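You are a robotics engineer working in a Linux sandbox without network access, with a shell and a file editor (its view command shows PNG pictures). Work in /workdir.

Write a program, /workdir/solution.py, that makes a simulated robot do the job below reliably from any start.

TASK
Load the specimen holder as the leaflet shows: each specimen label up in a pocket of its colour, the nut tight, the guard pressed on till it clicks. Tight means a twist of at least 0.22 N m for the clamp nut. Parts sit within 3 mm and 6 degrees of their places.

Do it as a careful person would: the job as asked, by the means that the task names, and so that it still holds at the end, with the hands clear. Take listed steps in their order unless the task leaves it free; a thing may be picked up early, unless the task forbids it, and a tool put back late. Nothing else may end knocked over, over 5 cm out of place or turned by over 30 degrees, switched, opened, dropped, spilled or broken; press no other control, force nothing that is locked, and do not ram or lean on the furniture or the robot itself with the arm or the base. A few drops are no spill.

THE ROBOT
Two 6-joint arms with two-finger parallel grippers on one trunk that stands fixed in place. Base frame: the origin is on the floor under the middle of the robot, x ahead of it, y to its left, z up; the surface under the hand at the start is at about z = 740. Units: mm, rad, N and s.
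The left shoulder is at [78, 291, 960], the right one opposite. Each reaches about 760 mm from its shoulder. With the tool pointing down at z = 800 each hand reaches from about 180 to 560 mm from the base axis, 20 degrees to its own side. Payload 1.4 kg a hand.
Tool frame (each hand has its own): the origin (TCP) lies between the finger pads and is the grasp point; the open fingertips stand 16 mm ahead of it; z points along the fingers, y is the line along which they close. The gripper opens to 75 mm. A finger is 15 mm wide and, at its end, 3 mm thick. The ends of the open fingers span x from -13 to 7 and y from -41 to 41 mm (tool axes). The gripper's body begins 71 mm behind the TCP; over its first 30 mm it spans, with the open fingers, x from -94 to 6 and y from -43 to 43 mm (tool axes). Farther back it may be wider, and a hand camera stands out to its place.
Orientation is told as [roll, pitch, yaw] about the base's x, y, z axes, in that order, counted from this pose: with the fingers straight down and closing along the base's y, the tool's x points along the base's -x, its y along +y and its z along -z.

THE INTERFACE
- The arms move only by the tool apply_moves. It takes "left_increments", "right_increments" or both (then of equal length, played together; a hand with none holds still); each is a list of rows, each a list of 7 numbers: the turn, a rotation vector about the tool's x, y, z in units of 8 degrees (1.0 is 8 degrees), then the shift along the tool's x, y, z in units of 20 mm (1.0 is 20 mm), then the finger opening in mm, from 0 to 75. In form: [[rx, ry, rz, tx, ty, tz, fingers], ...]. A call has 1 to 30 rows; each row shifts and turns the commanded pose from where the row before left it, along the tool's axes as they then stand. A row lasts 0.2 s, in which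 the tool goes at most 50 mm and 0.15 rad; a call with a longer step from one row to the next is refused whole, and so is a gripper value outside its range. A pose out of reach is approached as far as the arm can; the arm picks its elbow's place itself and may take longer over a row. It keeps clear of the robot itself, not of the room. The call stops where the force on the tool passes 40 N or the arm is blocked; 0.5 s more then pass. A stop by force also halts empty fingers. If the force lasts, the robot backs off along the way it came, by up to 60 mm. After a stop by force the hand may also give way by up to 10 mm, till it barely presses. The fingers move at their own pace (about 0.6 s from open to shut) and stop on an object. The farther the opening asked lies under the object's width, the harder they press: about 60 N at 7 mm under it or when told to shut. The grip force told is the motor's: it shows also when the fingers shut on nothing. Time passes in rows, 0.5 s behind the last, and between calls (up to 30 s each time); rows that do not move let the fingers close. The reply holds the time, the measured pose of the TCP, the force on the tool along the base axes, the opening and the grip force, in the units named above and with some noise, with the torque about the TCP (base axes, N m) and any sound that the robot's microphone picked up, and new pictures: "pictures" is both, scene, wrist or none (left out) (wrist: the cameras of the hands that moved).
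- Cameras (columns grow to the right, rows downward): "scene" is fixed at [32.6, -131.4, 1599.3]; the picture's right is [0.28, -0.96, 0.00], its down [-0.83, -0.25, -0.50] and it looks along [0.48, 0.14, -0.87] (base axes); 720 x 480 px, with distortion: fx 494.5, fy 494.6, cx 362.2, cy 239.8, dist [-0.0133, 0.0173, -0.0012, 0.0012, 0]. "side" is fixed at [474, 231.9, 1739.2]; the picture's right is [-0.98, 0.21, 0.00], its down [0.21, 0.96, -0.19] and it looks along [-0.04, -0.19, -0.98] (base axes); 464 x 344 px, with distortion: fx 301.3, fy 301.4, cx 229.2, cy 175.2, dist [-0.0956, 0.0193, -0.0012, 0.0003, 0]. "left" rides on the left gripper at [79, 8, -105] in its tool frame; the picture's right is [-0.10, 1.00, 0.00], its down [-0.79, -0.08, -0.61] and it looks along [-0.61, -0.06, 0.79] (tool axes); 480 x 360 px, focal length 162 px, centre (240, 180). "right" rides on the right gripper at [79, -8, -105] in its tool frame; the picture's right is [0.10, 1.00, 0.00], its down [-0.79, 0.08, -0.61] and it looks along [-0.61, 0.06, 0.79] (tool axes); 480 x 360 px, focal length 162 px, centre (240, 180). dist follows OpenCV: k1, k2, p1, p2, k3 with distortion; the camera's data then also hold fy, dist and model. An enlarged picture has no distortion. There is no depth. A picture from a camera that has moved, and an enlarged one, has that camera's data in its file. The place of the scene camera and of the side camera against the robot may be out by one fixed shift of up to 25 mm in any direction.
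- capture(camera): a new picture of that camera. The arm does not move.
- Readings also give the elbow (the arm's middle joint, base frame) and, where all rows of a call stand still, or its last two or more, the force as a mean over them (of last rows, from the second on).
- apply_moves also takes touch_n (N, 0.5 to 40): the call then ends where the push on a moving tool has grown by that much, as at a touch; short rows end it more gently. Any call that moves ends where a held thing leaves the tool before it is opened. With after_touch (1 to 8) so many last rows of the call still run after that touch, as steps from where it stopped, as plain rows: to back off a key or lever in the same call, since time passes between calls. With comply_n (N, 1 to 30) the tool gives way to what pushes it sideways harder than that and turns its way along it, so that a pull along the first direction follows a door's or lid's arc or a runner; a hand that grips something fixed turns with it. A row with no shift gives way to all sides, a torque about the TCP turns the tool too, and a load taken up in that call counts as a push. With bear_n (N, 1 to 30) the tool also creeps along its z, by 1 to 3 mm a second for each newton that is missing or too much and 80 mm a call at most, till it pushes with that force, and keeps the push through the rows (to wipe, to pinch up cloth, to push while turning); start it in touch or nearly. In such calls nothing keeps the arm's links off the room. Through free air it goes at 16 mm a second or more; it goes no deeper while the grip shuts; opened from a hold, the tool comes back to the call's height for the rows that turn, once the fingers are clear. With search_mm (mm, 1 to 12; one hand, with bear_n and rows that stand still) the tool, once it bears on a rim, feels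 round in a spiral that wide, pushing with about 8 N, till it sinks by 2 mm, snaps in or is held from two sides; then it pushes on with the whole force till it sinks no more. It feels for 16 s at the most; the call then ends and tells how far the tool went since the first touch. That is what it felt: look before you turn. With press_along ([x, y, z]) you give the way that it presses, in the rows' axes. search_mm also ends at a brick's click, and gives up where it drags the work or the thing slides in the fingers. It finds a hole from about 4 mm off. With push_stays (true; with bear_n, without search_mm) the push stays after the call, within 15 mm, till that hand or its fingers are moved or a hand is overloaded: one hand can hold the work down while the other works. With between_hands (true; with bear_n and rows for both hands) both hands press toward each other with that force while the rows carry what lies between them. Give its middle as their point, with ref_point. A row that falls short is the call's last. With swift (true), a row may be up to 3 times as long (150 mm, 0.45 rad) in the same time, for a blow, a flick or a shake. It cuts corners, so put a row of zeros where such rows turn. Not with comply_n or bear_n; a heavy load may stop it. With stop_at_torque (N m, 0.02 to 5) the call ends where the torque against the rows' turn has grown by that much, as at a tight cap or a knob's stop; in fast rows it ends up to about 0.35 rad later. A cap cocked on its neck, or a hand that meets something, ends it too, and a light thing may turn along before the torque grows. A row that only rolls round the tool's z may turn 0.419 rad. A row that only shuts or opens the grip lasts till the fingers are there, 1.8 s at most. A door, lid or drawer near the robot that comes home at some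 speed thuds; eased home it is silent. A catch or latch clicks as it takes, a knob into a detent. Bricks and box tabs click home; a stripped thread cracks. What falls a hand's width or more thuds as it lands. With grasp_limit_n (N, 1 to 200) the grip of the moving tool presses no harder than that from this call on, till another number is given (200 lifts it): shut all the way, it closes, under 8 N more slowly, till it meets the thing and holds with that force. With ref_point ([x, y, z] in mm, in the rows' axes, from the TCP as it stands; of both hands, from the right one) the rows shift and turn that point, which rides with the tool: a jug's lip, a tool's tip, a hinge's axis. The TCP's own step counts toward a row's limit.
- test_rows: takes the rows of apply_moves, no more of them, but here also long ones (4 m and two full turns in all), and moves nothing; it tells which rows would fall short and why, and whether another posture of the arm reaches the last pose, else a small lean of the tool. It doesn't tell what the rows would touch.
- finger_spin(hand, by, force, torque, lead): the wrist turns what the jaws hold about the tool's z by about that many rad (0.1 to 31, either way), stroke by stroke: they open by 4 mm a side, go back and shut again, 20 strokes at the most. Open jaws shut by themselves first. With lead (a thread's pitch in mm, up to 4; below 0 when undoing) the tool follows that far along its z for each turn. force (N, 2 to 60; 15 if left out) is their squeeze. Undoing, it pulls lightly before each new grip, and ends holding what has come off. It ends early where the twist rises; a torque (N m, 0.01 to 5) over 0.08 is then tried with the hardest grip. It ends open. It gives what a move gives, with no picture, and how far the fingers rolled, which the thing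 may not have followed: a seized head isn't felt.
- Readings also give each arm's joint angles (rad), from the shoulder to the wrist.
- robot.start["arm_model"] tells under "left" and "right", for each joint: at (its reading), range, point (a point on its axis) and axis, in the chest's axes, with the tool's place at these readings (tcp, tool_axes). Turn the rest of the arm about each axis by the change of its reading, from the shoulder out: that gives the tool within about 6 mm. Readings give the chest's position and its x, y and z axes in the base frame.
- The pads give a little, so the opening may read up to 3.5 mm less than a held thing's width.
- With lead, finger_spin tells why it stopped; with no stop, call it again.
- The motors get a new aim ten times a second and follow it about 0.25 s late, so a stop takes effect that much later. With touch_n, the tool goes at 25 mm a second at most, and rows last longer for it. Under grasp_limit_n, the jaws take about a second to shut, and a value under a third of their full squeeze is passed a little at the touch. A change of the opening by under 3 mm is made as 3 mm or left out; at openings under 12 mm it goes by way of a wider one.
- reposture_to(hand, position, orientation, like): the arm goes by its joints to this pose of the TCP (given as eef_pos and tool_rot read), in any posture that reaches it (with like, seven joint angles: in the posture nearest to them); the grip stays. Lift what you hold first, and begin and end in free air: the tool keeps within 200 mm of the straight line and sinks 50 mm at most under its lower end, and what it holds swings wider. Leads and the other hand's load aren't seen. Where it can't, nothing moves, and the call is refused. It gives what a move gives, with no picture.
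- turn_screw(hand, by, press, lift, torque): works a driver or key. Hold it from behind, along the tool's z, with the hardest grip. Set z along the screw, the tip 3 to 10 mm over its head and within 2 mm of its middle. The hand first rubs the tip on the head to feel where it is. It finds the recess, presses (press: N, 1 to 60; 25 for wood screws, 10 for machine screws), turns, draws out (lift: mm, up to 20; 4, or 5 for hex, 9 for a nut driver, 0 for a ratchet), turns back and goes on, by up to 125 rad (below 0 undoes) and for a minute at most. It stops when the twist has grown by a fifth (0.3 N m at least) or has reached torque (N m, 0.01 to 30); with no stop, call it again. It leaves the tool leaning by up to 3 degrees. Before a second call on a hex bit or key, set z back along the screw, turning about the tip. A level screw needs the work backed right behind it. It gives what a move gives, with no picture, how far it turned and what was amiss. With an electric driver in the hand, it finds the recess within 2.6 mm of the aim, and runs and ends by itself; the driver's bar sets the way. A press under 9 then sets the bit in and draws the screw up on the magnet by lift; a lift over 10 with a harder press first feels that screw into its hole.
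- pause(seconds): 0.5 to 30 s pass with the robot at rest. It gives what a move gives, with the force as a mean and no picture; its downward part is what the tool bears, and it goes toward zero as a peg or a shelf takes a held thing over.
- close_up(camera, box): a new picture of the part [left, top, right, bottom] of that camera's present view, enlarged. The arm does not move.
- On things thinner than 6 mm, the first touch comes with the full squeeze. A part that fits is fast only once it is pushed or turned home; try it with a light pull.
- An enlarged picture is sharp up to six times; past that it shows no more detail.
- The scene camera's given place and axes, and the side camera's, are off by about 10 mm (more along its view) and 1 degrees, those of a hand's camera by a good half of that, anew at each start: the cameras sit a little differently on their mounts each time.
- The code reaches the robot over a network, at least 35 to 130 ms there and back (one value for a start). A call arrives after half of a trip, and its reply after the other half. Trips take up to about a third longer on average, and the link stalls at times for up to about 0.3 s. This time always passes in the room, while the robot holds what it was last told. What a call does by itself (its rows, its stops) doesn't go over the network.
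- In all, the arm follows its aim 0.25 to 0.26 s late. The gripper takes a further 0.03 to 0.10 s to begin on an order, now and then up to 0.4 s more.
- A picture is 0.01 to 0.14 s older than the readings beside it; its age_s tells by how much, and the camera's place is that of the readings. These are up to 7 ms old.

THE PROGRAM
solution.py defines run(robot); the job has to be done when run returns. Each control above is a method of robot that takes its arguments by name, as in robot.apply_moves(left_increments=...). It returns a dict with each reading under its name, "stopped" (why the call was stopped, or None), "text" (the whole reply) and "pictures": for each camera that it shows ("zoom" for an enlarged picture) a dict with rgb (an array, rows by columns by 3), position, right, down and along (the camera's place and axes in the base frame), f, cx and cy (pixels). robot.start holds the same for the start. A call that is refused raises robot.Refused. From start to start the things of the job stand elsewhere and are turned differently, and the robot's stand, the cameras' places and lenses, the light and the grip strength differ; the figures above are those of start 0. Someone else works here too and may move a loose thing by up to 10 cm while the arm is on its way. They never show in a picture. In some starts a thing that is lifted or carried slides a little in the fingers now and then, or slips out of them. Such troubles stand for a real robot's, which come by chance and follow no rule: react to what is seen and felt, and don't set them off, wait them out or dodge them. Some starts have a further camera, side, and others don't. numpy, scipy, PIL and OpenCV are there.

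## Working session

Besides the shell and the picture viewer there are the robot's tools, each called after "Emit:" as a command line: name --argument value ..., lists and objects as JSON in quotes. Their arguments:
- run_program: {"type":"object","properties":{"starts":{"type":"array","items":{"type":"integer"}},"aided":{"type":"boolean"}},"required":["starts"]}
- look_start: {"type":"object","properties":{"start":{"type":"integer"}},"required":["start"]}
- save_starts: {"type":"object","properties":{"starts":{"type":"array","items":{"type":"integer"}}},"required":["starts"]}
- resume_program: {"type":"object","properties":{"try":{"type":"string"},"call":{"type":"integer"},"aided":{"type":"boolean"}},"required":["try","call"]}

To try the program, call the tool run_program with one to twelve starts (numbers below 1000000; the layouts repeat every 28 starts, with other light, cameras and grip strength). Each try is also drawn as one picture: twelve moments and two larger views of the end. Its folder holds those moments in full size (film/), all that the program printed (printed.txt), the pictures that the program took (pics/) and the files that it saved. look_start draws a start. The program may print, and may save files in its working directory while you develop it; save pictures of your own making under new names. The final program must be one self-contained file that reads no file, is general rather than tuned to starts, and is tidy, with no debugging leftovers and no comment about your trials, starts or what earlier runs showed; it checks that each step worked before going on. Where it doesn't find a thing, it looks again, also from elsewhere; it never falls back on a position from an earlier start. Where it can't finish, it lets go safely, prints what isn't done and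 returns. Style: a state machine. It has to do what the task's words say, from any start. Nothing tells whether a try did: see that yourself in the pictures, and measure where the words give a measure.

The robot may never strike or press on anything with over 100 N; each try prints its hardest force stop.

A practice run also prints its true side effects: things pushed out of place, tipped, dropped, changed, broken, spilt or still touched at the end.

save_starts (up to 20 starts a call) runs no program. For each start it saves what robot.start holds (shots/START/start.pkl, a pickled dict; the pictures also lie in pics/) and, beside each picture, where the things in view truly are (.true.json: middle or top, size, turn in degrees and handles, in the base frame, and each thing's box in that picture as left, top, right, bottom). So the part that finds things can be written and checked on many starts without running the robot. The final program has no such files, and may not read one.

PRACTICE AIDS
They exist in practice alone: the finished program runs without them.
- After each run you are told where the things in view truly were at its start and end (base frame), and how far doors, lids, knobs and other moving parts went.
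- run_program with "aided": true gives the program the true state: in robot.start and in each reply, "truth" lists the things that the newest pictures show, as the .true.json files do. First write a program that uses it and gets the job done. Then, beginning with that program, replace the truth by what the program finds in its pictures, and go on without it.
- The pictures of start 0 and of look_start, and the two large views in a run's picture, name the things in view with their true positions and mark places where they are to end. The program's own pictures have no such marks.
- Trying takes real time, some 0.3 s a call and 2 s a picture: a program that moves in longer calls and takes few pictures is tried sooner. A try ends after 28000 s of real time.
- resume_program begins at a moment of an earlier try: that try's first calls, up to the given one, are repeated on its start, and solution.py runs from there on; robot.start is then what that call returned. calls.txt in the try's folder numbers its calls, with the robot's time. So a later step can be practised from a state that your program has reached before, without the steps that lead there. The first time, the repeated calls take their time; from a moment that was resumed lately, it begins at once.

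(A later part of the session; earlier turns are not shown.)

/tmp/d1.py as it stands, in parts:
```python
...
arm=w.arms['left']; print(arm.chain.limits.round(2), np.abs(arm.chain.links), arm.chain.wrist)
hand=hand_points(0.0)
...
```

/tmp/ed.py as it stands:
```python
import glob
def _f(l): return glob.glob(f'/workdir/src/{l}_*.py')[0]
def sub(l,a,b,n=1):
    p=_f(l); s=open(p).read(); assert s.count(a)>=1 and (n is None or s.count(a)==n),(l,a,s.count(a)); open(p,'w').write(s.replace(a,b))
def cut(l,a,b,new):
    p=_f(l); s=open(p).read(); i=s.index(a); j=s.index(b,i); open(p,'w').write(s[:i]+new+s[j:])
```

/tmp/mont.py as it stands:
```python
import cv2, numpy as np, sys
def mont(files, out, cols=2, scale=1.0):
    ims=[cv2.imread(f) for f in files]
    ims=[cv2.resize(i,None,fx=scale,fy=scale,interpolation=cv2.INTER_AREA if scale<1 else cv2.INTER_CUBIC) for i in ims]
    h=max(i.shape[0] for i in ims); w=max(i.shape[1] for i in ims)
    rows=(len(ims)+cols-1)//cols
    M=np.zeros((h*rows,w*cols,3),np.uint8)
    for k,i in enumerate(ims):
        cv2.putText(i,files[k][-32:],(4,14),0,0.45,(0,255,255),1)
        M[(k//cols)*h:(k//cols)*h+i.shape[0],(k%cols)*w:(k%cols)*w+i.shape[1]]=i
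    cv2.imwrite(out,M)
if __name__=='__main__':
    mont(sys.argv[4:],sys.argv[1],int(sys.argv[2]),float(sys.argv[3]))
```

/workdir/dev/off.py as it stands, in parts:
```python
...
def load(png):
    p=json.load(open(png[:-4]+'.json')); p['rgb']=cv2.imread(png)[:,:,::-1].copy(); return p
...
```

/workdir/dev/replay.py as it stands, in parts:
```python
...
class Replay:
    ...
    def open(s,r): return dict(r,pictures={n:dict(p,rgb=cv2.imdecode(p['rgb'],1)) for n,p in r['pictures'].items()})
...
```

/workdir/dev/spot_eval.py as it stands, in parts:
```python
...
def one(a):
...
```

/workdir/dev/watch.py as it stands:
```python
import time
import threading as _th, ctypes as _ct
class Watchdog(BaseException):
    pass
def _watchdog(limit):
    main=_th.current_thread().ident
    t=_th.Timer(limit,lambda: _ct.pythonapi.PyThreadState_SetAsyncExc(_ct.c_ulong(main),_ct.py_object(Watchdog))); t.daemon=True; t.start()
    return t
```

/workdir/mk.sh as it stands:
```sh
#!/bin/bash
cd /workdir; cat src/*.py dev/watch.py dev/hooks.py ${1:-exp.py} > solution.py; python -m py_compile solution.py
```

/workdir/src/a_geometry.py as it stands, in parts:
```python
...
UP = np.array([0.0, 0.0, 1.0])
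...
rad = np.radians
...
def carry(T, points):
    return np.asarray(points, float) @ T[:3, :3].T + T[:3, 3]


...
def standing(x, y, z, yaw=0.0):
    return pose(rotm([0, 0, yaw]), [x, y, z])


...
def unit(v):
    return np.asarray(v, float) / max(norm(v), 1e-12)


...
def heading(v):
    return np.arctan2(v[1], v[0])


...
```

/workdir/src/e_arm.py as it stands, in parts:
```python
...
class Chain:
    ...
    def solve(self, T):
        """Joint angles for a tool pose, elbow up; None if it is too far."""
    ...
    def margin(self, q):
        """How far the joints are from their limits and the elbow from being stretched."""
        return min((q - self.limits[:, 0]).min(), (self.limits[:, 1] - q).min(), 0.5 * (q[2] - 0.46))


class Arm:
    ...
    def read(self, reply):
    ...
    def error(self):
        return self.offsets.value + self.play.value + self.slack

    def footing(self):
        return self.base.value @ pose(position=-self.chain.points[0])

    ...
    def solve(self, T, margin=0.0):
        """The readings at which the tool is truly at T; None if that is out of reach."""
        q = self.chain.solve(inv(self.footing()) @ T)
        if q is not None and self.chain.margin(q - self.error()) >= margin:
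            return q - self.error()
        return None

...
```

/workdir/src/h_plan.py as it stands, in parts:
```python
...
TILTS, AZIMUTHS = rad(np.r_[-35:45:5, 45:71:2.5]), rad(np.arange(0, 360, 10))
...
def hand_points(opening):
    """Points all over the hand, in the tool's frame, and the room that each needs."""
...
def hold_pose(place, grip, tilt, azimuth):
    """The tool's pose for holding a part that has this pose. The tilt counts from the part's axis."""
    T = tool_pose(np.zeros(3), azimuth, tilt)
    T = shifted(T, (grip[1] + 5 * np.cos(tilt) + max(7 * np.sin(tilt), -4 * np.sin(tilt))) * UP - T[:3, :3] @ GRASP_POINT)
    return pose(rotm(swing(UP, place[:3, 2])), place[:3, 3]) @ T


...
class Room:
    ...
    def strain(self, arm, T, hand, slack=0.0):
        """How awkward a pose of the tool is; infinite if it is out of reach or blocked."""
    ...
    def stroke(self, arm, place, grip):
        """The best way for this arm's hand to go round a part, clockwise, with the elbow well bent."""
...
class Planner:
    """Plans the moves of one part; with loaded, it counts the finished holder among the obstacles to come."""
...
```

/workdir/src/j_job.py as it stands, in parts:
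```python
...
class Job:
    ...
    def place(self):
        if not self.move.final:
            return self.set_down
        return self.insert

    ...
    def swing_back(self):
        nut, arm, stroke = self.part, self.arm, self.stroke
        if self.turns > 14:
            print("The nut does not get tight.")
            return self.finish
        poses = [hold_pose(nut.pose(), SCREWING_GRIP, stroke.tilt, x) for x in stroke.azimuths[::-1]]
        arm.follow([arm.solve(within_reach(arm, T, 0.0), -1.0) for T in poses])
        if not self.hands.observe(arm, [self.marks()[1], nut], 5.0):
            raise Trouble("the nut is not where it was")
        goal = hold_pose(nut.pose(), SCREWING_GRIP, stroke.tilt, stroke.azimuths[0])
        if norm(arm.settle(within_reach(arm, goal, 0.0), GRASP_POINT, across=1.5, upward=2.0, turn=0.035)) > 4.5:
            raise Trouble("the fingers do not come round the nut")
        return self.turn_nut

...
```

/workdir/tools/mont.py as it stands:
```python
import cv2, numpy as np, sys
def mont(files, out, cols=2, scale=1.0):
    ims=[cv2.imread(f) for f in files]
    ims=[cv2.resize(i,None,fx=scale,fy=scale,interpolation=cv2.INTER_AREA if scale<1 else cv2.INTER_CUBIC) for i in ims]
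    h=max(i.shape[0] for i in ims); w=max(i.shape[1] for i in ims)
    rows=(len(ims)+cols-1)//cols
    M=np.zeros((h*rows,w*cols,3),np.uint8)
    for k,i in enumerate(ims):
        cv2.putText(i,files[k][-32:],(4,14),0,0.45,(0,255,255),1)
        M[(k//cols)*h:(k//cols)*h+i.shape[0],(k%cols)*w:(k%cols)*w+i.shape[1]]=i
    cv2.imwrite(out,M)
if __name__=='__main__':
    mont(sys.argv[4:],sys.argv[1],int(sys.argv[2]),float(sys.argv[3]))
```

```bash
cd /workdir && cat > /tmp/d2.py <<'EOF'
exec(open('/tmp/d1.py').read().split("d=w.one")[0])
d=w.one('disc'); arm=w.arms['left']; print(arm.footing()[:3,3],np.degrees(arm.error()))
d.place.value=standing(826,39,740,rad(48)); P=Planner(w,d); c=P.source[:3,3]; inward=unit((arm.chain.points[0]-c)*[1,1,0]); hand=hand_points(0.0)
for back in (66,72,80,90):
  tip=c+back*inward+3*UP
  for roll in (-80,-50,0,50,80):
    out=[]
    for tilt in TILTS[-9:]:
        T=hold_pose(standing(*tip),(0,8),tilt,heading(-inward))@standing(0,0,0,rad(roll)); q=arm.solve(T,-1)
        out.append('   -    ' if q is None else f"{arm.chain.margin(q):.2f}/{(carry(T,hand[0])[:,2].min()-740):.0f}/{P.after.strain(arm,T,hand,4.):.0f}")
    print(back,roll,out)
print(np.degrees(TILTS[-9:]))
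EOF
python /tmp/d2.py
```

```text
[-8.6  2.8 -0.5] [ 0.1 -0.5 -0.1 -3.3 -0.9 -0.2]
66 -80 ['   -    ', '   -    ', '   -    ', '   -    ', '   -    ', '   -    ', '   -    ', '   -    ', '   -    ']
66 -50 ['   -    ', '   -    ', '   -    ', '   -    ', '   -    ', '   -    ', '   -    ', '   -    ', '   -    ']
66 0 ['   -    ', '   -    ', '   -    ', '   -    ', '   -    ', '   -    ', '   -    ', '   -    ', '   -    ']
66 50 ['   -    ', '   -    ', '   -    ', '   -    ', '   -    ', '   -    ', '   -    ', '   -    ', '   -    ']
66 80 ['   -    ', '   -    ', '   -    ', '   -    ', '   -    ', '   -    ', '   -    ', '   -    ', '   -    ']
72 -80 ['   -    ', '   -    ', '   -    ', '   -    ', '   -    ', '   -    ', '   -    ', '-0.04/2/inf', '0.00/-2/inf']
72 -50 ['   -    ', '   -    ', '   -    ', '   -    ', '   -    ', '   -    ', '   -    ', '   -    ', '-0.06/-13/inf']
72 0 ['   -    ', '   -    ', '   -    ', '   -    ', '   -    ', '   -    ', '   -    ', '   -    ', '   -    ']
72 50 ['   -    ', '   -    ', '   -    ', '   -    ', '   -    ', '   -    ', '   -    ', '   -    ', '-0.05/-13/inf']
72 80 ['   -    ', '   -    ', '   -    ', '   -    ', '   -    ', '   -    ', '   -    ', '-0.04/2/inf', '0.01/-2/inf']
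80 -80 ['   -    ', '   -    ', '   -    ', '   -    ', '   -    ', '-0.01/9/inf', '0.05/6/16', '0.08/2/16', '0.10/-2/19']
80 -50 ['   -    ', '   -    ', '   -    ', '   -    ', '   -    ', '   -    ', '-0.05/1/inf', '0.03/-6/inf', '0.07/-13/inf']
80 0 ['   -    ', '   -    ', '   -    ', '   -    ', '   -    ', '   -    ', '   -    ', '-0.02/-25/inf', '0.05/-33/inf']
80 50 ['   -    ', '   -    ', '   -    ', '   -    ', '   -    ', '   -    ', '-0.04/1/inf', '0.03/-6/inf', '0.08/-13/inf']
80 80 ['   -    ', '   -    ', '   -    ', '   -    ', '   -    ', '-0.00/9/inf', '0.05/6/16', '0.08/2/16', '0.10/-2/19']
90 -80 ['   -    ', '   -    ', '   -    ', '0.01/13/inf', '0.07/13/12', '0.11/9/10', '0.14/6/11', '0.16/2/13', '0.18/-2/17']
90 -50 ['   -    ', '   -    ', '   -    ', '   -    ', '-0.05/11/inf', '0.05/7/15', '0.10/1/20', '0.13/-6/inf', '0.16/-13/inf']
90 0 ['   -    ', '   -    ', '   -    ', '   -    ', '   -    ', '-0.03/-11/inf', '0.06/-18/inf', '0.11/-25/inf', '0.15/-33/inf']
90 50 ['   -    ', '   -    ', '   -    ', '   -    ', '-0.05/11/inf', '0.05/7/21', '0.10/1/inf', '0.13/-6/inf', '0.16/-13/inf']
90 80 ['   -    ', '   -    ', '   -    ', '0.01/13/16', '0.07/13/12', '0.11/9/11', '0.14/6/11', '0.16/2/13', '0.18/-2/17']
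[50.  52.5 55.  57.5 60.  62.5 65.  67.5 70. ]
```

Emit:
run_program --starts '[12,13,14,15]'

```text
start 12: the program ran to its end; ended at 826 s after 382 calls; force stops 0; side effects: none; picture: runs/036_start12/film.png
truly, at the start (base frame, mm): loading plate middle [442.0, -127.0, 753.0], turned -138.0 degrees; holder disc middle [643.0, 49.0, 774.0], turned 65.0 degrees; black specimen middle [409.0, 130.0, 752.0], turned -163.0 degrees; green specimen middle [207.0, -271.0, 752.0], turned -15.0 degrees; red specimen middle [380.0, -432.0, 752.0], turned -53.0 degrees; black specimen middle [473.0, -363.0, 752.0], turned 144.0 degrees; green specimen middle [228.0, -28.0, 752.0], turned 4.0 degrees; red specimen middle [265.0, -152.0, 752.0], turned 174.0 degrees; pressure plate middle [500.0, 186.0, 749.0], turned 140.0 degrees; clamp nut middle [326.0, 44.0, 747.0], turned -17.0 degrees; thread guard middle [641.0, -136.0, 750.0], turned 127.0 degrees; blue plug middle [151.0, -367.0, 747.0], turned 45.0 degrees; rectifier middle [240.0, -502.0, 791.0], turned -135.0 degrees
truly, at the end (base frame, mm): loading plate middle [442.0, -127.0, 753.0], turned -138.0 degrees; holder disc middle [441.0, -127.0, 791.0], turned 41.0 degrees; black specimen middle [404.0, -160.0, 772.0], turned 177.0 degrees; green specimen middle [431.0, -78.0, 772.0], turned 87.0 degrees; red specimen middle [394.0, -112.0, 772.0], turned -42.0 degrees; black specimen middle [479.0, -95.0, 772.0], turned -136.0 degrees; green specimen middle [451.0, -176.0, 772.0], turned -75.0 degrees; red specimen middle [488.0, -144.0, 772.0], turned 135.0 degrees; pressure plate middle [441.0, -127.0, 793.0], turned 72.0 degrees; clamp nut middle [441.0, -127.0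, 810.0], turned -87.0 degrees; thread guard middle [441.0, -127.0, 829.0], turned 159.0 degrees; blue plug middle [151.0, -367.0, 747.0], turned 45.0 degrees; rectifier middle [240.0, -502.0, 791.0], turned -135.0 degrees; hull cell middle [81.0, -633.0, 811.0], turned -135.0 degrees
The holder is loaded.
calls 382 t 825 cpu 63

start 13: the program ran to its end; ended at 1011 s after 484 calls; force stops 1, the hardest at 40 N; side effects: none; picture: runs/036_start13/film.png
truly, at the start (base frame, mm): loading plate middle [549.0, -15.0, 753.0], turned -135.0 degrees; holder disc middle [719.0, 162.0, 774.0], turned -148.0 degrees; black specimen middle [536.0, -218.0, 752.0], turned -23.0 degrees; green specimen middle [419.0, -89.0, 752.0], turned 152.0 degrees; red specimen middle [635.0, -131.0, 752.0], turned 109.0 degrees; black specimen middle [441.0, -307.0, 752.0], turned 21.0 degrees; green specimen middle [475.0, 95.0, 752.0], turned 84.0 degrees; red specimen middle [359.0, -43.0, 752.0], turned -56.0 degrees; pressure plate middle [584.0, 296.0, 749.0], turned -164.0 degrees; clamp nut middle [356.0, 127.0, 747.0], turned -170.0 degrees; thread guard middle [295.0, -73.0, 750.0], turned 166.0 degrees; black plug middle [206.0, -238.0, 747.0], turned 45.0 degrees; blue plug middle [221.0, -296.0, 747.0], turned 45.0 degrees; red plug middle [146.0, -151.0, 747.0], turned 45.0 degrees; rectifier middle [311.0, -431.0, 791.0], turned -135.0 degrees; leaflet middle [722.0, -254.0, 873.0], turned -133.0 degrees
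truly, at the end (base frame, mm): loading plate middle [549.0, -15.0, 753.0], turned -135.0 degrees; holder disc middle [549.0, -15.0, 791.0], turned -136.0 degrees; black specimen middle [585.0, 20.0, 772.0], turned 51.0 degrees; green specimen middle [561.0, -64.0, 772.0], turned -174.0 degrees; red specimen middle [597.0, -28.0, 772.0], turned 116.0 degrees; black specimen middle [513.0, -49.0, 772.0], turned 115.0 degrees; green specimen middle [537.0, 33.0, 772.0], turned 57.0 degrees; red specimen middle [501.0, -1.0, 772.0], turned -32.0 degrees; pressure plate middle [548.0, -15.0, 793.0], turned 142.0 degrees; clamp nut middle [549.0, -15.0, 810.0], turned 93.0 degrees; thread guard middle [549.0, -15.0, 829.0], turned -170.0 degrees; rectifier middle [311.0, -431.0, 791.0], turned -135.0 degrees; blue plug middle [221.0, -296.0, 747.0], turned 45.0 degrees; black plug middle [206.0, -238.0, 747.0], turned 45.0 degrees; red plug middle [146.0, -151.0, 747.0], turned 45.0 degrees; hull cell middle [152.0, -562.0, 811.0], turned -135.0 degrees
Trouble: the nut does not go in
Trouble: the right arm was stopped: stopped in row 4 (right hand): the force on the tool passed its limit at 40 N (the readings are from after the stop); the commanded pose is now the measured one
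The holder is loaded.
calls 484 t 1011 cpu 81

start 14: the program ran to its end; ended at 960 s after 452 calls; force stops 0; side effects: none; picture: runs/036_start14/film.png
truly, at the start (base frame, mm): loading plate middle [548.0, -25.0, 753.0], turned -135.0 degrees; holder disc middle [738.0, 96.0, 774.0], turned -105.0 degrees; black specimen middle [616.0, -134.0, 752.0], turned -117.0 degrees; green specimen middle [369.0, -150.0, 752.0], turned -128.0 degrees; red specimen middle [341.0, -51.0, 752.0], turned -122.0 degrees; black specimen middle [428.0, 175.0, 752.0], turned -167.0 degrees; green specimen middle [448.0, -172.0, 752.0], turned -51.0 degrees; red specimen middle [481.0, 139.0, 752.0], turned 101.0 degrees; pressure plate middle [563.0, 203.0, 749.0], turned -133.0 degrees; clamp nut middle [395.0, 8.0, 747.0], turned 135.0 degrees; thread guard middle [486.0, 260.0, 750.0], turned -10.0 degrees; black plug middle [206.0, -238.0, 747.0], turned 45.0 degrees; red plug middle [146.0, -151.0, 747.0], turned 45.0 degrees; blue plug middle [221.0, -296.0, 747.0], turned 45.0 degrees; rectifier middle [311.0, -431.0, 791.0], turned -135.0 degrees; leaflet middle [707.0, -255.0, 873.0], turned -137.0 degrees
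truly, at the end (base frame, mm): loading plate middle [548.0, -25.0, 753.0], turned -135.0 degrees; holder disc middle [548.0, -25.0, 791.0], turned -136.0 degrees; black specimen middle [584.0, 10.0, 772.0], turned -42.0 degrees; green specimen middle [561.0, -74.0, 772.0], turned -95.0 degrees; red specimen middle [596.0, -39.0, 772.0], turned -117.0 degrees; black specimen middle [513.0, -60.0, 772.0], turned 167.0 degrees; green specimen middle [536.0, 23.0, 772.0], turned -17.0 degrees; red specimen middle [500.0, -11.0, 772.0], turned 74.0 degrees; pressure plate middle [549.0, -25.0, 793.0], turned -163.0 degrees; clamp nut middle [548.0, -25.0, 810.0], turned 88.0 degrees; thread guard middle [548.0, -25.0, 829.0], turned -125.0 degrees; rectifier middle [311.0, -431.0, 791.0], turned -135.0 degrees; blue plug middle [221.0, -296.0, 747.0], turned 45.0 degrees; black plug middle [206.0, -238.0, 747.0], turned 45.0 degrees; red plug middle [146.0, -151.0, 747.0], turned 45.0 degrees; hull cell middle [152.0, -562.0, 811.0], turned -135.0 degrees
The holder is loaded.
calls 452 t 959 cpu 81

start 15: the program ran to its end; ended at 887 s after 405 calls; force stops 0; side effects: none; picture: runs/036_start15/film.png
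truly, at the start (base frame, mm): loading plate middle [451.0, 61.0, 753.0], turned -94.0 degrees; holder disc middle [506.0, 288.0, 774.0], turned 178.0 degrees; black specimen middle [430.0, -87.0, 752.0], turned 83.0 degrees; green specimen middle [411.0, -139.0, 752.0], turned -156.0 degrees; red specimen middle [479.0, -302.0, 752.0], turned 30.0 degrees; black specimen middle [457.0, -203.0, 752.0], turned -153.0 degrees; green specimen middle [379.0, -235.0, 752.0], turned -117.0 degrees; red specimen middle [263.0, -128.0, 752.0], turned 135.0 degrees; pressure plate middle [303.0, 244.0, 749.0], turned -175.0 degrees; clamp nut middle [308.0, -21.0, 747.0], turned 78.0 degrees; thread guard middle [287.0, 41.0, 750.0], turned -2.0 degrees; red plug middle [260.0, -353.0, 747.0], turned 90.0 degrees; black plug middle [364.0, -373.0, 747.0], turned 90.0 degrees; blue plug middle [416.0, -403.0, 747.0], turned 90.0 degrees; yellow plug middle [312.0, -473.0, 747.0], turned 90.0 degrees; leaflet middle [728.0, 154.0, 873.0], turned -98.0 degrees
truly, at the end (base frame, mm): loading plate middle [451.0, 61.0, 753.0], turned -94.0 degrees; holder disc middle [451.0, 61.0, 791.0], turned 86.0 degrees; black specimen middle [446.0, 12.0, 772.0], turned 139.0 degrees; green specimen middle [409.0, 89.0, 772.0], turned -139.0 degrees; red specimen middle [406.0, 40.0, 772.0], turned 66.0 degrees; black specimen middle [454.0, 111.0, 772.0], turned -37.0 degrees; green specimen middle [491.0, 33.0, 772.0], turned -91.0 degrees; red specimen middle [496.0, 83.0, 772.0], turned 170.0 degrees; pressure plate middle [451.0, 61.0, 793.0], turned 161.0 degrees; clamp nut middle [451.0, 61.0, 810.0], turned 63.0 degrees; thread guard middle [451.0, 61.0, 829.0], turned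 14.0 degrees; red plug middle [260.0, -353.0, 747.0], turned 90.0 degrees; black plug middle [364.0, -373.0, 747.0], turned 90.0 degrees; yellow plug middle [312.0, -473.0, 747.0], turned 90.0 degrees; blue plug middle [416.0, -403.0, 747.0], turned 90.0 degrees; rectifier middle [575.0, -435.0, 791.0], turned -90.0 degrees
Trouble: the black is not where it was
The holder is loaded.
calls 405 t 887 cpu 107
```

```bash
cd /workdir && awk '/PICK nut/{f=1} f' runs/036_start13/log.txt | cut -c1-190 | head -130
```

```text
PICK nut [362.8 129.6] right grip (41, 2.5) tilt 30 az 90 cost 3.3 final True t 423
  [203] nut: sup 0.99 n 84 chi 1 moved [-1.2  0.8  1.4]
  [205] nut: sup 0.98 n 84 chi 2 moved [-0.2 -0.4  1. ]
  [205] settle [ 2.8 -0.4  0.9] 0.3deg
  [207] settle [1.3 0.3 3. ] 0.3deg -> [-0.2 -0.1 -1.4] 0.5deg in 1
  [210] pressure plate: sup 0.81 n 111 chi 2 moved [-1.8  1.  -1.2]
  [210] nut(held): sup 0.97 n 68 chi 0 moved [0.7 0.4 0.5]
  [210] disc: sup 0.97 n 68 chi 0 moved [-0.   0.2 -0.2]
  [210] plate: sup 1.00 n 83 chi 1 moved [ 0.2  0.2 -0.2]
  [212] pressure plate: sup 0.85 n 103 chi 1 moved [0.6 0.2 0.7]
  [212] disc: sup 0.97 n 70 chi 0 moved [-0.1 -0.1  0. ]
  [212] plate: sup 1.00 n 56 chi 0 moved [ 0.2  0.1 -0.1]
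  [215] settle [-1.5 -2.1 -0.9] 0.7deg -> [-0.3 -0.  -0.3] 0.7deg in 3
  [216] pressed (): off [3.1 2.8 8.5] lean 1.3 F [3.1 1.2 6.4]
  [217] pressed (): off [5.  2.6 7.8] lean 1.3 F [3.4 1.9 7.9]
  [218] pressed (): off [4.1 3.4 7.1] lean 1.2 F [2.9 1.3 7. ]
  [219] pressed (): off [2.7 3.5 7. ] lean 0.8 F [0.4 0.8 4.2]
  [220] pressed (): off [3.9 5.3 8.2] lean 1.1 F [3.7 2.7 7.2]
  [221] pressed (): off [3.4 4.9 7.9] lean 0.9 F [2.4 1.8 6.3]
Trouble: the nut does not go in
== recover [221] t 482
== search [223] t 485
  [225] pressure plate: sup 0.84 n 112 chi 2 moved [ 0.7 -0.9  0.2]
  [225] nut(held): sup 1.00 n 68 chi 0 moved [ 0.2  0.1 -0.1]
  [225] disc: sup 0.97 n 70 chi 0 moved [-0.  -0.1  0. ]
  [225] plate: sup 1.00 n 83 chi 0 moved [ 0.2  0.1 -0.1]
  [227] pressure plate: sup 0.88 n 101 chi 4 moved [ 0.3 -0.4 -0.1]
  [227] disc: sup 0.99 n 70 chi 2 moved [ 0.  -0.2  0. ]
  [227] plate: sup 1.00 n 54 chi 1 moved [ 0.2  0.1 -0.1]
  [231] settle [-2.6  0.6 -3.3] 0.6deg -> [0.4 0.4 0.4] 0.4deg in 4
  [232] pressed (): off [0.1 0.1 2.3] lean 0.3 F [0.4 0.7 1.2]
  [233] pressed (4.0,): off [-0.7 -0.3 -0.5] lean 0.2 F [-0.7 -0.1  6.9]
  [238] pressure plate: sup 0.77 n 69 chi 2 moved [-0.1  0.5  1. ]
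  [238] nut: sup 0.99 n 77 chi 1 moved [0.1 0.2 0.5]
  seated nut [ 0.1 -0.2  0.4] 0.4
== reach_nut [238] t 508
PICK nut [555.6 -13.3] right grip (41, 4.0) tilt 50 az 93 cost 0.0 final True t 508
  [240] nut: sup 0.96 n 81 chi 1 moved [-0.2 -0.7 -0.9]
  [242] nut: sup 0.84 n 75 chi 3 moved [-0.2 -0.5 -0. ]
  [242] settle [-0.2  2.   1.1] 0.7deg
  [243] settle [-0.6  0.  -0.5] 0.3deg
  stroke tilt 50 az [ 93.1 -32.9]
  [248] stroke turns 0.35 z 53.0 twists [0.11] last 0.11
  [250] pressure plate: sup 0.83 n 100 chi 3 moved [-0.2  0.2 -1.6]
  [250] nut: sup 0.84 n 77 chi 5 moved [-0.  -0.1  0.4]
  [253] settle [0.2 0.3 2.9] 0.4deg -> [-0.1  0.1 -1.5] 0.8deg in 3
  [258] stroke turns 0.70 z 52.9 twists [0.1] last 0.1
  [260] pressure plate: sup 0.90 n 100 chi 1 moved [-1.   0.2 -0.8]
  [260] nut: sup 0.83 n 76 chi 4 moved [-0.2 -0.2  0.2]
  [262] settle [1.1 1.5 2.6] 0.5deg -> [0.1 0.3 1.5] 0.7deg in 2
  [267] stroke turns 1.04 z 52.6 twists [0.11] last 0.11
  [269] pressure plate: sup 0.89 n 100 chi 1 moved [-0.5  0.  -0.6]
  [269] nut: sup 0.78 n 74 chi 4 moved [-0.1 -0.1  0.1]
  [269] settle [-0.1  0.5  1.7] 0.4deg
  [274] stroke turns 1.39 z 52.2 twists [0.1] last 0.1
  [276] pressure plate: sup 0.89 n 97 chi 1 moved [-0.   0.  -0.6]
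  [276] nut: sup 0.81 n 75 chi 5 moved [-0.1 -0.1 -0. ]
  [278] settle [0.8 0.6 2.7] 0.6deg -> [-0.5  0.1 -0.7] 0.7deg in 2
  [283] stroke turns 1.74 z 51.8 twists [0.06] last 0.06
  [285] pressure plate: sup 0.91 n 95 chi 1 moved [-0.9  0.2 -0.4]
  [285] nut: sup 0.80 n 74 chi 4 moved [ 0.1 -0.2  0.2]
  [285] settle [0.2 0.8 0.5] 0.9deg
  [290] stroke turns 2.09 z 51.5 twists [0.11] last 0.11
  [292] pressure plate: sup 0.88 n 96 chi 0 moved [-0.1  0.1 -0.5]
  [292] nut: sup 0.80 n 75 chi 2 moved [ 0.2  0.1 -0. ]
  [293] settle [-1.   2.1 -0.4] 0.4deg -> [-0.1  0.8  1.1] 0.5deg in 1
  [298] stroke turns 2.44 z 51.0 twists [0.11] last 0.11
  [300] pressure plate: sup 0.88 n 91 chi 0 moved [-0.3 -0.3 -0.8]
  [300] nut: sup 0.77 n 74 chi 5 moved [0.1 0.  0.1]
  [302] settle [-0.6  2.   1. ] 0.4deg -> [-1.2 -0.   1.2] 1.3deg in 2
  [307] stroke turns 2.79 z 50.6 twists [0.14] last 0.14
  [309] pressure plate: sup 0.88 n 90 chi 1 moved [-0. -0. -1.]
  [309] nut: sup 0.79 n 75 chi 4 moved [ 0.1  0.1 -0. ]
  [309] settle [-0.8  1.1  0.6] 0.6deg
  [314] stroke turns 3.13 z 50.2 twists [0.12] last 0.12
  [316] pressure plate: sup 0.86 n 87 chi 0 moved [-0.3  0.1 -0.5]
  [316] nut: sup 0.77 n 74 chi 4 moved [-0.1  0.   0. ]
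  [316] settle [0.5 0.5 1.4] 0.7deg
  [321] stroke turns 3.48 z 49.8 twists [0.14] last 0.14
  [322] stopped: stopped in row 4 (right hand): the force on the tool passed its limit at 40 N (the reading
Trouble: the right arm was stopped: stopped in row 4 (right hand): the force on the tool passed its limit at 40 N (the readings are from after the stop); the commanded pose is now the measur
== recover [323] t 694
== search [325] t 697
== reach_nut [325] t 697
PICK nut [555.9 -13.7] right grip (41, 4.0) tilt 50 az 93 cost 0.0 final True t 697
  [328] nut: sup 0.99 n 79 chi 1 moved [1.6 0.5 1.5]
  [330] nut: sup 0.91 n 76 chi 3 moved [ 0.2 -0.6 -0.6]
  [330] settle [1.6 0.6 0.6] 0.6deg
  [334] settle [-3.4  0.  -5. ] 0.7deg -> [ 0.9 -0.4  1.8] 0.7deg in 3
  stroke tilt 50 az [ 93. -33.]
  [339] stroke turns 3.83 z 49.5 twists [0.11] last 0.11
  [341] pressure plate: sup 0.87 n 82 chi 1 moved [-0.2 -0.2 -1.4]
  [341] nut: sup 0.78 n 74 chi 3 moved [-0.  -0.1 -0.1]
  [345] settle [-0.7  1.8  2.5] 0.6deg -> [-0.8 -0.2  0. ] 1.0deg in 4
  [350] stroke turns 4.18 z 48.9 twists [0.13] last 0.13
  [352] pressure plate: sup 0.88 n 82 chi 0 moved [-0.4 -0.1 -0.7]
  [352] nut: sup 0.75 n 75 chi 3 moved [-0.1 -0.   0. ]
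  [356] settle [1.1 1.4 1.5] 0.7deg -> [-0.9 -1.  -0.1] 1.2deg in 4
  [361] stroke turns 4.53 z 48.5 twists [0.11] last 0.11
  [363] pressure plate: sup 0.86 n 79 chi 0 moved [-0.6  0.1 -0.6]
  [363] nut: sup 0.78 n 74 chi 4 moved [ 0.  -0.1  0. ]
  [365] settle [1.5 1.6 2.3] 0.8deg -> [1.3 0.4 1.6] 0.8deg in 2
  [370] stroke turns 4.87 z 48.1 twists [0.09] last 0.09
  [372] pressure plate: sup 0.75 n 79 chi 0 moved [-0.3 -0.1 -0.3]
  [372] nut: sup 0.69 n 74 chi 5 moved [ 0.  -0.2  0. ]
  [375] settle [-0.   1.8 -0.8] 0.5deg -> [ 0.1 -0.1 -0.4] 0.7deg in 3
  [380] stroke turns 5.22 z 47.7 twists [0.13] last 0.13
  [382] pressure plate: sup 0.92 n 74 chi 0 moved [-0.2 -0.4 -0.4]
  [382] nut: sup 0.76 n 74 chi 5 moved [0.1 0.3 0. ]
  [384] settle [-0.2  2.   0.6] 0.7deg -> [-1.   0.2  1.6] 0.8deg in 2
  [389] stroke turns 5.57 z 47.3 twists [0.1] last 0.1
  [391] pressure plate: sup 0.91 n 70 chi 0 moved [-0.1 -0.2 -0.5]
  [391] nut: sup 0.76 n 75 chi 7 moved [0.1 0.5 0. ]
  [393] settle [-0.1  1.5  1. ] 0.5deg -> [-0.   0.8  0.4] 0.8deg in 2
  [406] stroke turns 5.92 z 46.9 twists [0.13, 0.09, 0.1, 0.12, 0.17, 0.14, 0.14, 0.15, 0.1] last 0.1
  [408] pressure plate: sup 0.87 n 63 chi 1 moved [-0.5 -0.4 -1.3]
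  [408] nut: sup 0.72 n 75 chi 5 moved [ 0.  -0.2 -0. ]
  [410] settle [-0.4  2.2  2.1] 0.4deg -> [ 0.5 -0.5  1.8] 1.3deg in 2
  [423] stroke turns 6.26 z 46.4 twists [0.12, 0.11, 0.14, 0.14, 0.1, 0.19, 0.1, 0.1, 0.18] last 0.18
  [425] pressure plate: sup 0.89 n 62 chi 1 moved [-0.3 -0.3 -1.5]
  [425] nut: sup 0.69 n 74 chi 46 moved [-0.1 -0.2 -0. ]
  [427] settle [-0.5  2.7  1.1] 0.5deg -> [0.5 0.4 0.4] 1.3deg in 2
  [440] stroke turns 6.61 z 46.0 twists [0.12, 0.12, 0.11, 0.14, 0.14, 0.14, 0.26, 0.32, 0.44] last 0.44
  [442] pressure plate: sup 0.88 n 59 chi 1 moved [-0.9 -0.5 -1.3]
  [442] nut: sup 0.65 n 75 chi 3 moved [ 0.2 -0.2  0.3]
  [446] settle [2.  1.9 1.9] 0.7deg -> [-0.2 -0.2 -0.4] 1.0deg in 4
  [453] stroke turns 6.72 z 46.1 twists [0.45, 0.16] last 0.78
== check_nut [453] t 944
  [455] pressure plate: sup 0.78 n 58 chi 1 moved [1.  0.6 1.6]
  [455] nut: sup 0.80 n 74 chi 4 moved [-0.1 -0.1  0.1]
```

```bash
cd /workdir && python dev/brief.py 035 036 2>/dev/null | cut -c1-220 | head -120
```

```text
035_start3 draL NF [17] disc: sup 0.14 n 257 <<Trouble: the disc is not where it was>> <<Cannot find: disc>> <<Not done: disc, black, black, green, green, red, red, pressure plate, nut, guard, tighteni>>
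035_start5 disL35 blaL25 blaR35 greR30 taps2 greR40 redR25 redL35 preL30 taps2 <<Trouble: the pressure plate does not go home>>  [183] pressure plate(held): chi 117 moved [-1.1 0.3 -0.1] taps2 nutL30 taps2 nutL50 nut:tur
035_start9 dis>L55 disL40 blaR15 blaL35 greR30 greL25 NF [115] green: sup 0.00 n 78 <<Trouble: the green is not where it was>> greL25 redR20 redR25 preL30 taps6 <<Trouble: the pressure plate does not go in>> taps2 nutR20
035_start11 disL50 taps3 blaR20 blaR35 greL35 taps2 greR25 redR20 redR35 taps2 preL40 NF [168] pressure plate: sup 0.18 n 111 <<Trouble: the pressure plate is not where it was>> preL40 taps3 nutR30 [207]SLIP nutR30 nutR4
036_start12 disL40 taps5 blaR20 blaR25 greR-10 greR-20 redR10 redR-20 preL30 taps4 nutR10 nutR10 nut:turns 6.15 z 46.3 twists [0.22, 0.31, 0.47, 0.24] last 0.71 guaR30 NF [366] disc: sup 0.85 n 13 NF [368] disc: sup 0.00
036_start13 dis>L50 disR25 blaR25 blaR35 greL25 taps2 greR25 redL20 redR35 preL30 taps4 nutR30 taps6 <<Trouble: the nut does not go in>> nutR50 [322]stopped: stopped in row 4 (right hand): the force on the tool passed i 
036_start14 dis>L60 disL48 taps4 blaR30 blaR35 greL35 taps3 gre>R5 greR25 taps3 redL25 taps2 redR30 preL30 nutR25 nutR45 nut:turns 6.37 z 46.4 twists [0.24, 0.4] last 0.56 guaL40 NF [438] disc: sup 0.87 n 15 NF [440] pre
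036_start15 disL15 taps2 blaR15 NF [48] black: sup 0.00 n 38 <<Trouble: the black is not where it was>> blaR15 blaR30 greL25 gre>R-10 greL15 redR-15 redL-5 taps4 preL10 nutL15 nutL10 nut:turns 6.07 z 46.3 twists [0.39, 0
```

```bash
cd /workdir && python - <<'EOF'
import pickle,numpy as np
np.set_printoptions(precision=2,suppress=True,linewidth=200)
log=pickle.load(open('runs/036_start13/rec.pkl','rb'))
for n in range(309,327):
    name,k,r=log[n]
    rows=k.get('right_increments')
    print(n,name,None if rows is None else (len(rows),rows[0][6]),{x:v for x,v in k.items() if 'incr' not in x and x in('stop_at_torque',)},'t',r.get('t'),r.get('right_eef_pos'),r.get('right_opening'),'F',r.get('right_ft_force'),'M',r.get('right_wrist_torque'),np.array(r.get('right_joint angles',[0])))
print(np.array(log[322][1]['right_increments'])[:8]); print(log[322][2]['text'])
EOF
python tools/mont.py /tmp/m.png 2 1 runs/036_start13/o316.jpg runs/036_start13/o328.jpg
```

```text
309 close_up None {} t None None None F None M None [0]
310 apply_moves (1, 0.0) {} t 667.2 [550.0, -18.5, 830.4] 40.8 F [-9.9, -2.3, 1.6] M [-0.12, -0.14, -0.07] [ 0.35  1.05  0.    0.97  0.75  0.74 -1.14]
311 apply_moves (23, 0.0) {'stop_at_torque': 0.8} t 672.8 [540.0, -2.7, 830.7] 40.8 F [-7.4, -8.0, 2.3] M [0.05, 0.1, 0.12] [0.72 1.08 0.   0.89 0.83 2.36 1.13]
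312 apply_moves (2, 0.0) {} t 673.8 [540.9, -2.8, 832.5] 40.8 F [4.5, 4.2, 0.6] M [-0.08, 0.18, 0.01] [0.71 1.08 0.   0.89 0.83 2.36 1.13]
313 apply_moves (1, 55.0) {} t 675.2 [541.1, -3.3, 832.3] 54.9 F [0.2, -0.8, 0.8] M [-0.02, -0.01, -0.01] [0.71 1.08 0.   0.89 0.83 2.36 1.13]
314 reposture_to None {} t 676.0 [541.1, -3.7, 832.6] 54.9 F [0.6, 0.8, 0.1] M [-0.05, -0.01, 0.0] [0.71 1.08 0.   0.89 0.83 2.36 1.13]
315 apply_moves (24, 55.0) {} t 681.4 [550.8, -18.7, 831.0] 54.9 F [-11.1, -2.6, 0.5] M [-0.05, -0.07, -0.06] [ 0.35  1.05  0.    0.96  0.75  0.74 -1.14]
316 close_up None {} t None None None F None M None [0]
317 apply_moves (1, 0.0) {} t 683.2 [550.3, -18.8, 830.9] 41.1 F [-11.5, -3.2, 0.5] M [-0.07, -0.08, -0.07] [ 0.35  1.05  0.    0.96  0.76  0.74 -1.14]
318 apply_moves (23, 0.0) {'stop_at_torque': 0.8} t 689.6 [539.7, -2.3, 830.8] 41.1 F [-6.4, -7.7, 3.5] M [0.04, 0.12, 0.14] [0.72 1.07 0.   0.9  0.82 2.36 1.13]
319 apply_moves (2, 0.0) {} t 690.6 [540.3, -2.0, 832.9] 41.1 F [-0.6, -0.7, -0.8] M [0.02, 0.05, -0.01] [0.72 1.07 0.   0.9  0.82 2.36 1.12]
320 apply_moves (1, 55.0) {} t 691.6 [539.9, -2.7, 832.3] 55.1 F [4.9, 5.8, -0.4] M [-0.05, 0.04, -0.02] [0.71 1.07 0.   0.9  0.82 2.36 1.12]
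321 reposture_to None {} t 692.4 [540.2, -3.2, 832.3] 55.1 F [4.0, 4.5, 0.4] M [-0.07, 0.0, 0.01] [0.71 1.07 0.   0.9  0.82 2.36 1.12]
322 apply_moves (24, 55.0) {} t 693.7 [536.9, -6.4, 812.2] 55.1 F [-2.8, -3.9, -0.4] M [0.1, -0.06, 0.02] [0.72 1.06 0.   1.01 0.71 2.37 1.1 ]
323 reposture_to None {} t 694.5 [537.5, -7.2, 812.4] 55.1 F [1.9, 1.4, 0.4] M [-0.02, 0.03, -0.02] [0.72 1.06 0.   1.01 0.71 2.37 1.1 ]
324 reposture_to None {} t 695.2 [537.6, -7.4, 812.4] 55.1 F [0.6, 1.0, -1.0] M [-0.02, 0.0, -0.05] [0.71 1.06 0.   1.01 0.71 2.37 1.1 ]
325 apply_moves (7, 55.0) {} t 697.2 [539.0, -8.5, 844.7] 55.1 F [0.1, 0.2, -3.2] M [0.06, -0.07, -0.02] [0.71 1.02 0.   0.95 0.8  2.37 1.09]
326 apply_moves (30, 59.0) {} t 704.4 [548.9, -24.2, 886.9] 59.1 F [7.9, 2.5, -1.1] M [-0.08, 0.12, -0.04] [ 0.35  1.01  0.    0.82  0.96  0.76 -1.11]
[[ 0.23 -0.21  0.02  0.97 -0.27  0.76 55.  ]
 [-0.52  0.05 -0.17 -0.7   0.22 -0.5  55.  ]
 [-0.54 -0.02 -0.19 -0.73  0.16 -0.53 55.  ]
 [-0.68 -0.03 -0.58 -0.05 -0.06 -0.03 55.  ]
 [-0.67 -0.03 -0.58 -0.05 -0.06 -0.03 55.  ]
 [-0.67 -0.03 -0.58 -0.04 -0.07 -0.02 55.  ]
 [-0.67 -0.03 -0.58 -0.04 -0.07 -0.02 55.  ]
 [-0.66 -0.03 -0.58 -0.03 -0.07 -0.02 55.  ]]
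t: 693.7
left_eef_pos: [236.1, 299.4, 999.3]
left_tool_rot: [0.014, 0.019, 0.016]
left_ft_force: [-0.6, 0.1, -0.1]
left_wrist_torque: [0.01, -0.03, -0.04]
left_opening: 53.7
left_grip_force: 0.1
left_joint angles: [0.01, -0.178, 0.0, 1.915, 1.426, 1.585, 0.026]
left_elbow: [33.1, 300.1, 1220.0]
right_eef_pos: [536.9, -6.4, 812.2]
right_tool_rot: [0.014, -0.861, -0.541]
right_ft_force: [-2.8, -3.9, -0.4]
right_wrist_torque: [0.1, -0.06, 0.02]
right_opening: 55.1
right_grip_force: 0.0
right_joint angles: [0.716, 1.061, 0.0, 1.011, 0.707, 2.37, 1.098]
right_elbow: [249.0, -135.0, 1089.0]
right joints allow a turn about the tool's z of: [0.873, -3.316]
chest position: [0.0, -0.1, 959.9]
chest axes: [[1.0, 0.0, 0.0], [0.0, 1.0, 0.0], [0.0, 0.0, 1.0]]
stops so far: 1, the hardest at 40 N
stopped in row 4 (right hand): the force on the tool passed its limit at 40 N (the readings are from after the stop); the commanded pose is now the measured one
```

View /tmp/m.png

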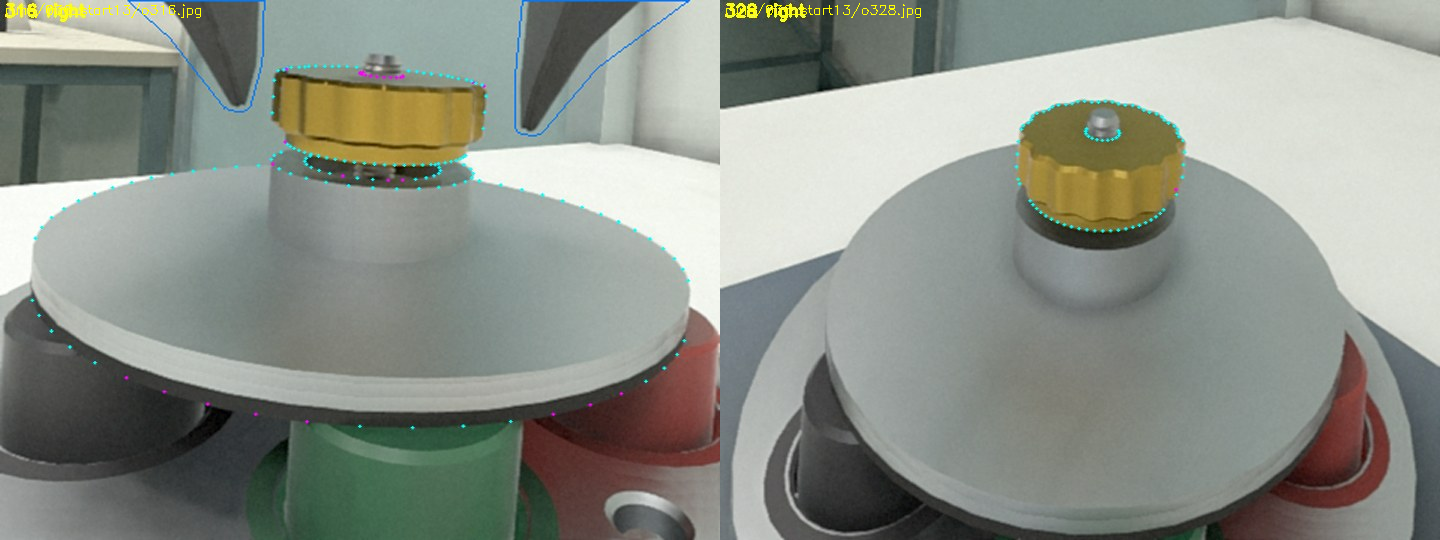

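```bash
cd /workdir && python - <<'EOF'
exec(open('/tmp/ed.py').read())
sub('j','for x in stroke.azimuths[::-1]]','for x in stroke.azimuths[-2::-1]]')
EOF
for f in runs/*/log.txt; do awk -v f=$f '/^PICK/{p=$0} /stopped: .*left the tool/{print f, substr(p,1,90), "|", substr($0,1,50)}' $f; done; echo; for f in runs/*/log.txt; do awk -v f=$f '/^PICK/{p=$0} /\(held\).*chi/{split($0,a,"chi "); if (a[2]+0>25) print f, substr(p,1,60), "|", $0}' $f; done | cut -c1-200 | tail -30; grep -l "The holder is loaded" runs/*/log.txt | wc -l
```

```text
runs/019_start1/log.txt PICK nut [324.4 488.5] left grip (41, 2.5) tilt 10 az 40 cost 0.4 final True t 463 |   [237] stopped: stopped in row 6 (left hand): the
runs/019_start1/log.txt PICK nut [324.4 488.5] left grip (41, 2.5) tilt 10 az 40 cost 0.4 final True t 463 | Trouble: the left arm was stopped: stopped in row 
runs/019_start1/log.txt PICK nut [333.6 483.7] left grip (41, 2.5) tilt 10 az 20 cost 0.5 final True t 486 |   [383] stopped: stopped in row 23 (left hand): th
runs/024_start2/log.txt PICK nut [299.1  14.2] left grip (41, 2.5) tilt 15 az 310 cost 0.9 final True t 370 |   [196] stopped: stopped in row 8 (left hand): the
runs/024_start2/log.txt PICK nut [299.1  14.2] left grip (41, 2.5) tilt 15 az 310 cost 0.9 final True t 370 | Trouble: the left arm was stopped: stopped in row 
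runs/026_start3/log.txt PICK disc [717.8 113.3] left grip (8, 53) tilt 63 az 10 cost 67.7 final False t 220 |   [84] stopped: stopped in row 9 (left hand): the 
runs/026_start3/log.txt PICK disc [717.8 113.3] left grip (8, 53) tilt 63 az 10 cost 67.7 final False t 220 | Trouble: the left arm was stopped: stopped in row 
runs/030_start3/log.txt PICK pressure plate [324.   42.3] right grip (40, 8) tilt 30 az 60 cost 3.3 final True t 7 |   [311] stopped: stopped in row 15 (right hand): t
runs/030_start3/log.txt PICK pressure plate [324.   42.3] right grip (40, 8) tilt 30 az 60 cost 3.3 final True t 7 | Trouble: the right arm was stopped: stopped in row
runs/034_start10/log.txt PICK pressure plate [325.6 -80.1] right grip (40, 8) tilt 20 az 40 cost 1.6 final True t 3 |   [205] stopped: stopped in row 6 (right hand): th
runs/034_start10/log.txt PICK pressure plate [325.6 -80.1] right grip (40, 8) tilt 20 az 40 cost 1.6 final True t 3 | Trouble: the right arm was stopped: stopped in row
runs/035_start11/log.txt PICK nut [478.6  93.8] right grip (41, 2.5) tilt 30 az 40 cost 3.4 final True t 449 |   [207] stopped: stopped in row 7 (right hand): th
runs/035_start11/log.txt PICK nut [478.6  93.8] right grip (41, 2.5) tilt 30 az 40 cost 3.4 final True t 449 | Trouble: the right arm was stopped: stopped in row

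runs/024_start10/log.txt PICK disc [739.4  45. ] left grip (8, 53) tilt 60 az 340 cos |   [46] disc(held): sup 0.88 n 256 chi 64 moved [ 2.6 -3.7 -3.5]
runs/026_start3/log.txt PICK disc [720.2 107.4] left grip (8, 53) tilt 63 az 10 cost |   [107] disc(held): sup 0.95 n 258 chi 33 moved [ 3.5 -3.1 -3.9]
runs/029_start16/log.txt PICK black [598.1 178.1] left grip (30, 12.5) tilt 50 az 0 c |   [102] black(held): sup 0.71 n 65 chi 41 moved [-4.8  5.7 -0.4]
runs/029_start16/log.txt PICK black [598.1 178.1] left grip (30, 12.5) tilt 50 az 0 c |   [126] black(held): sup 0.66 n 65 chi 56 moved [-1.2 -1.   3. ]
runs/030_start0/log.txt PICK disc [655.1 115. ] left grip (26, 22) tilt 35 az 350 co |   [100] disc(held): sup 0.91 n 217 chi 153 moved [-1.9  1.8  0.1]
runs/030_start4/log.txt PICK disc [585.1 279.7] left grip (26, 22) tilt 30 az 80 cos |   [52] disc(held): sup 0.96 n 224 chi 46 moved [-0.   0.8  0.5]
runs/034_start8/log.txt PICK black [447.6  73.5] right grip (30, 12.5) tilt 20 az 40 |   [84] black(held): sup 0.87 n 61 chi 56 moved [-6.1 -4.4  4.3]
runs/034_start8/log.txt PICK black [447.6  73.5] right grip (30, 12.5) tilt 20 az 40 |   [98] black(held): sup 1.00 n 63 chi 37 moved [ 5.9  4.2 -3.6]
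runs/035_start5/log.txt PICK pressure plate [426.3 349. ] left grip (40, 8) tilt 30  |   [183] pressure plate(held): sup 1.00 n 96 chi 117 moved [-1.1  0.3 -0.1]
19
```

```bash
cd /workdir && ./mk.sh && python -c "
print([(n,n%28) for n in (19,57,100,203,310,426)])"
```

```text
[(19, 19), (57, 1), (100, 16), (203, 7), (310, 2), (426, 6)]
```

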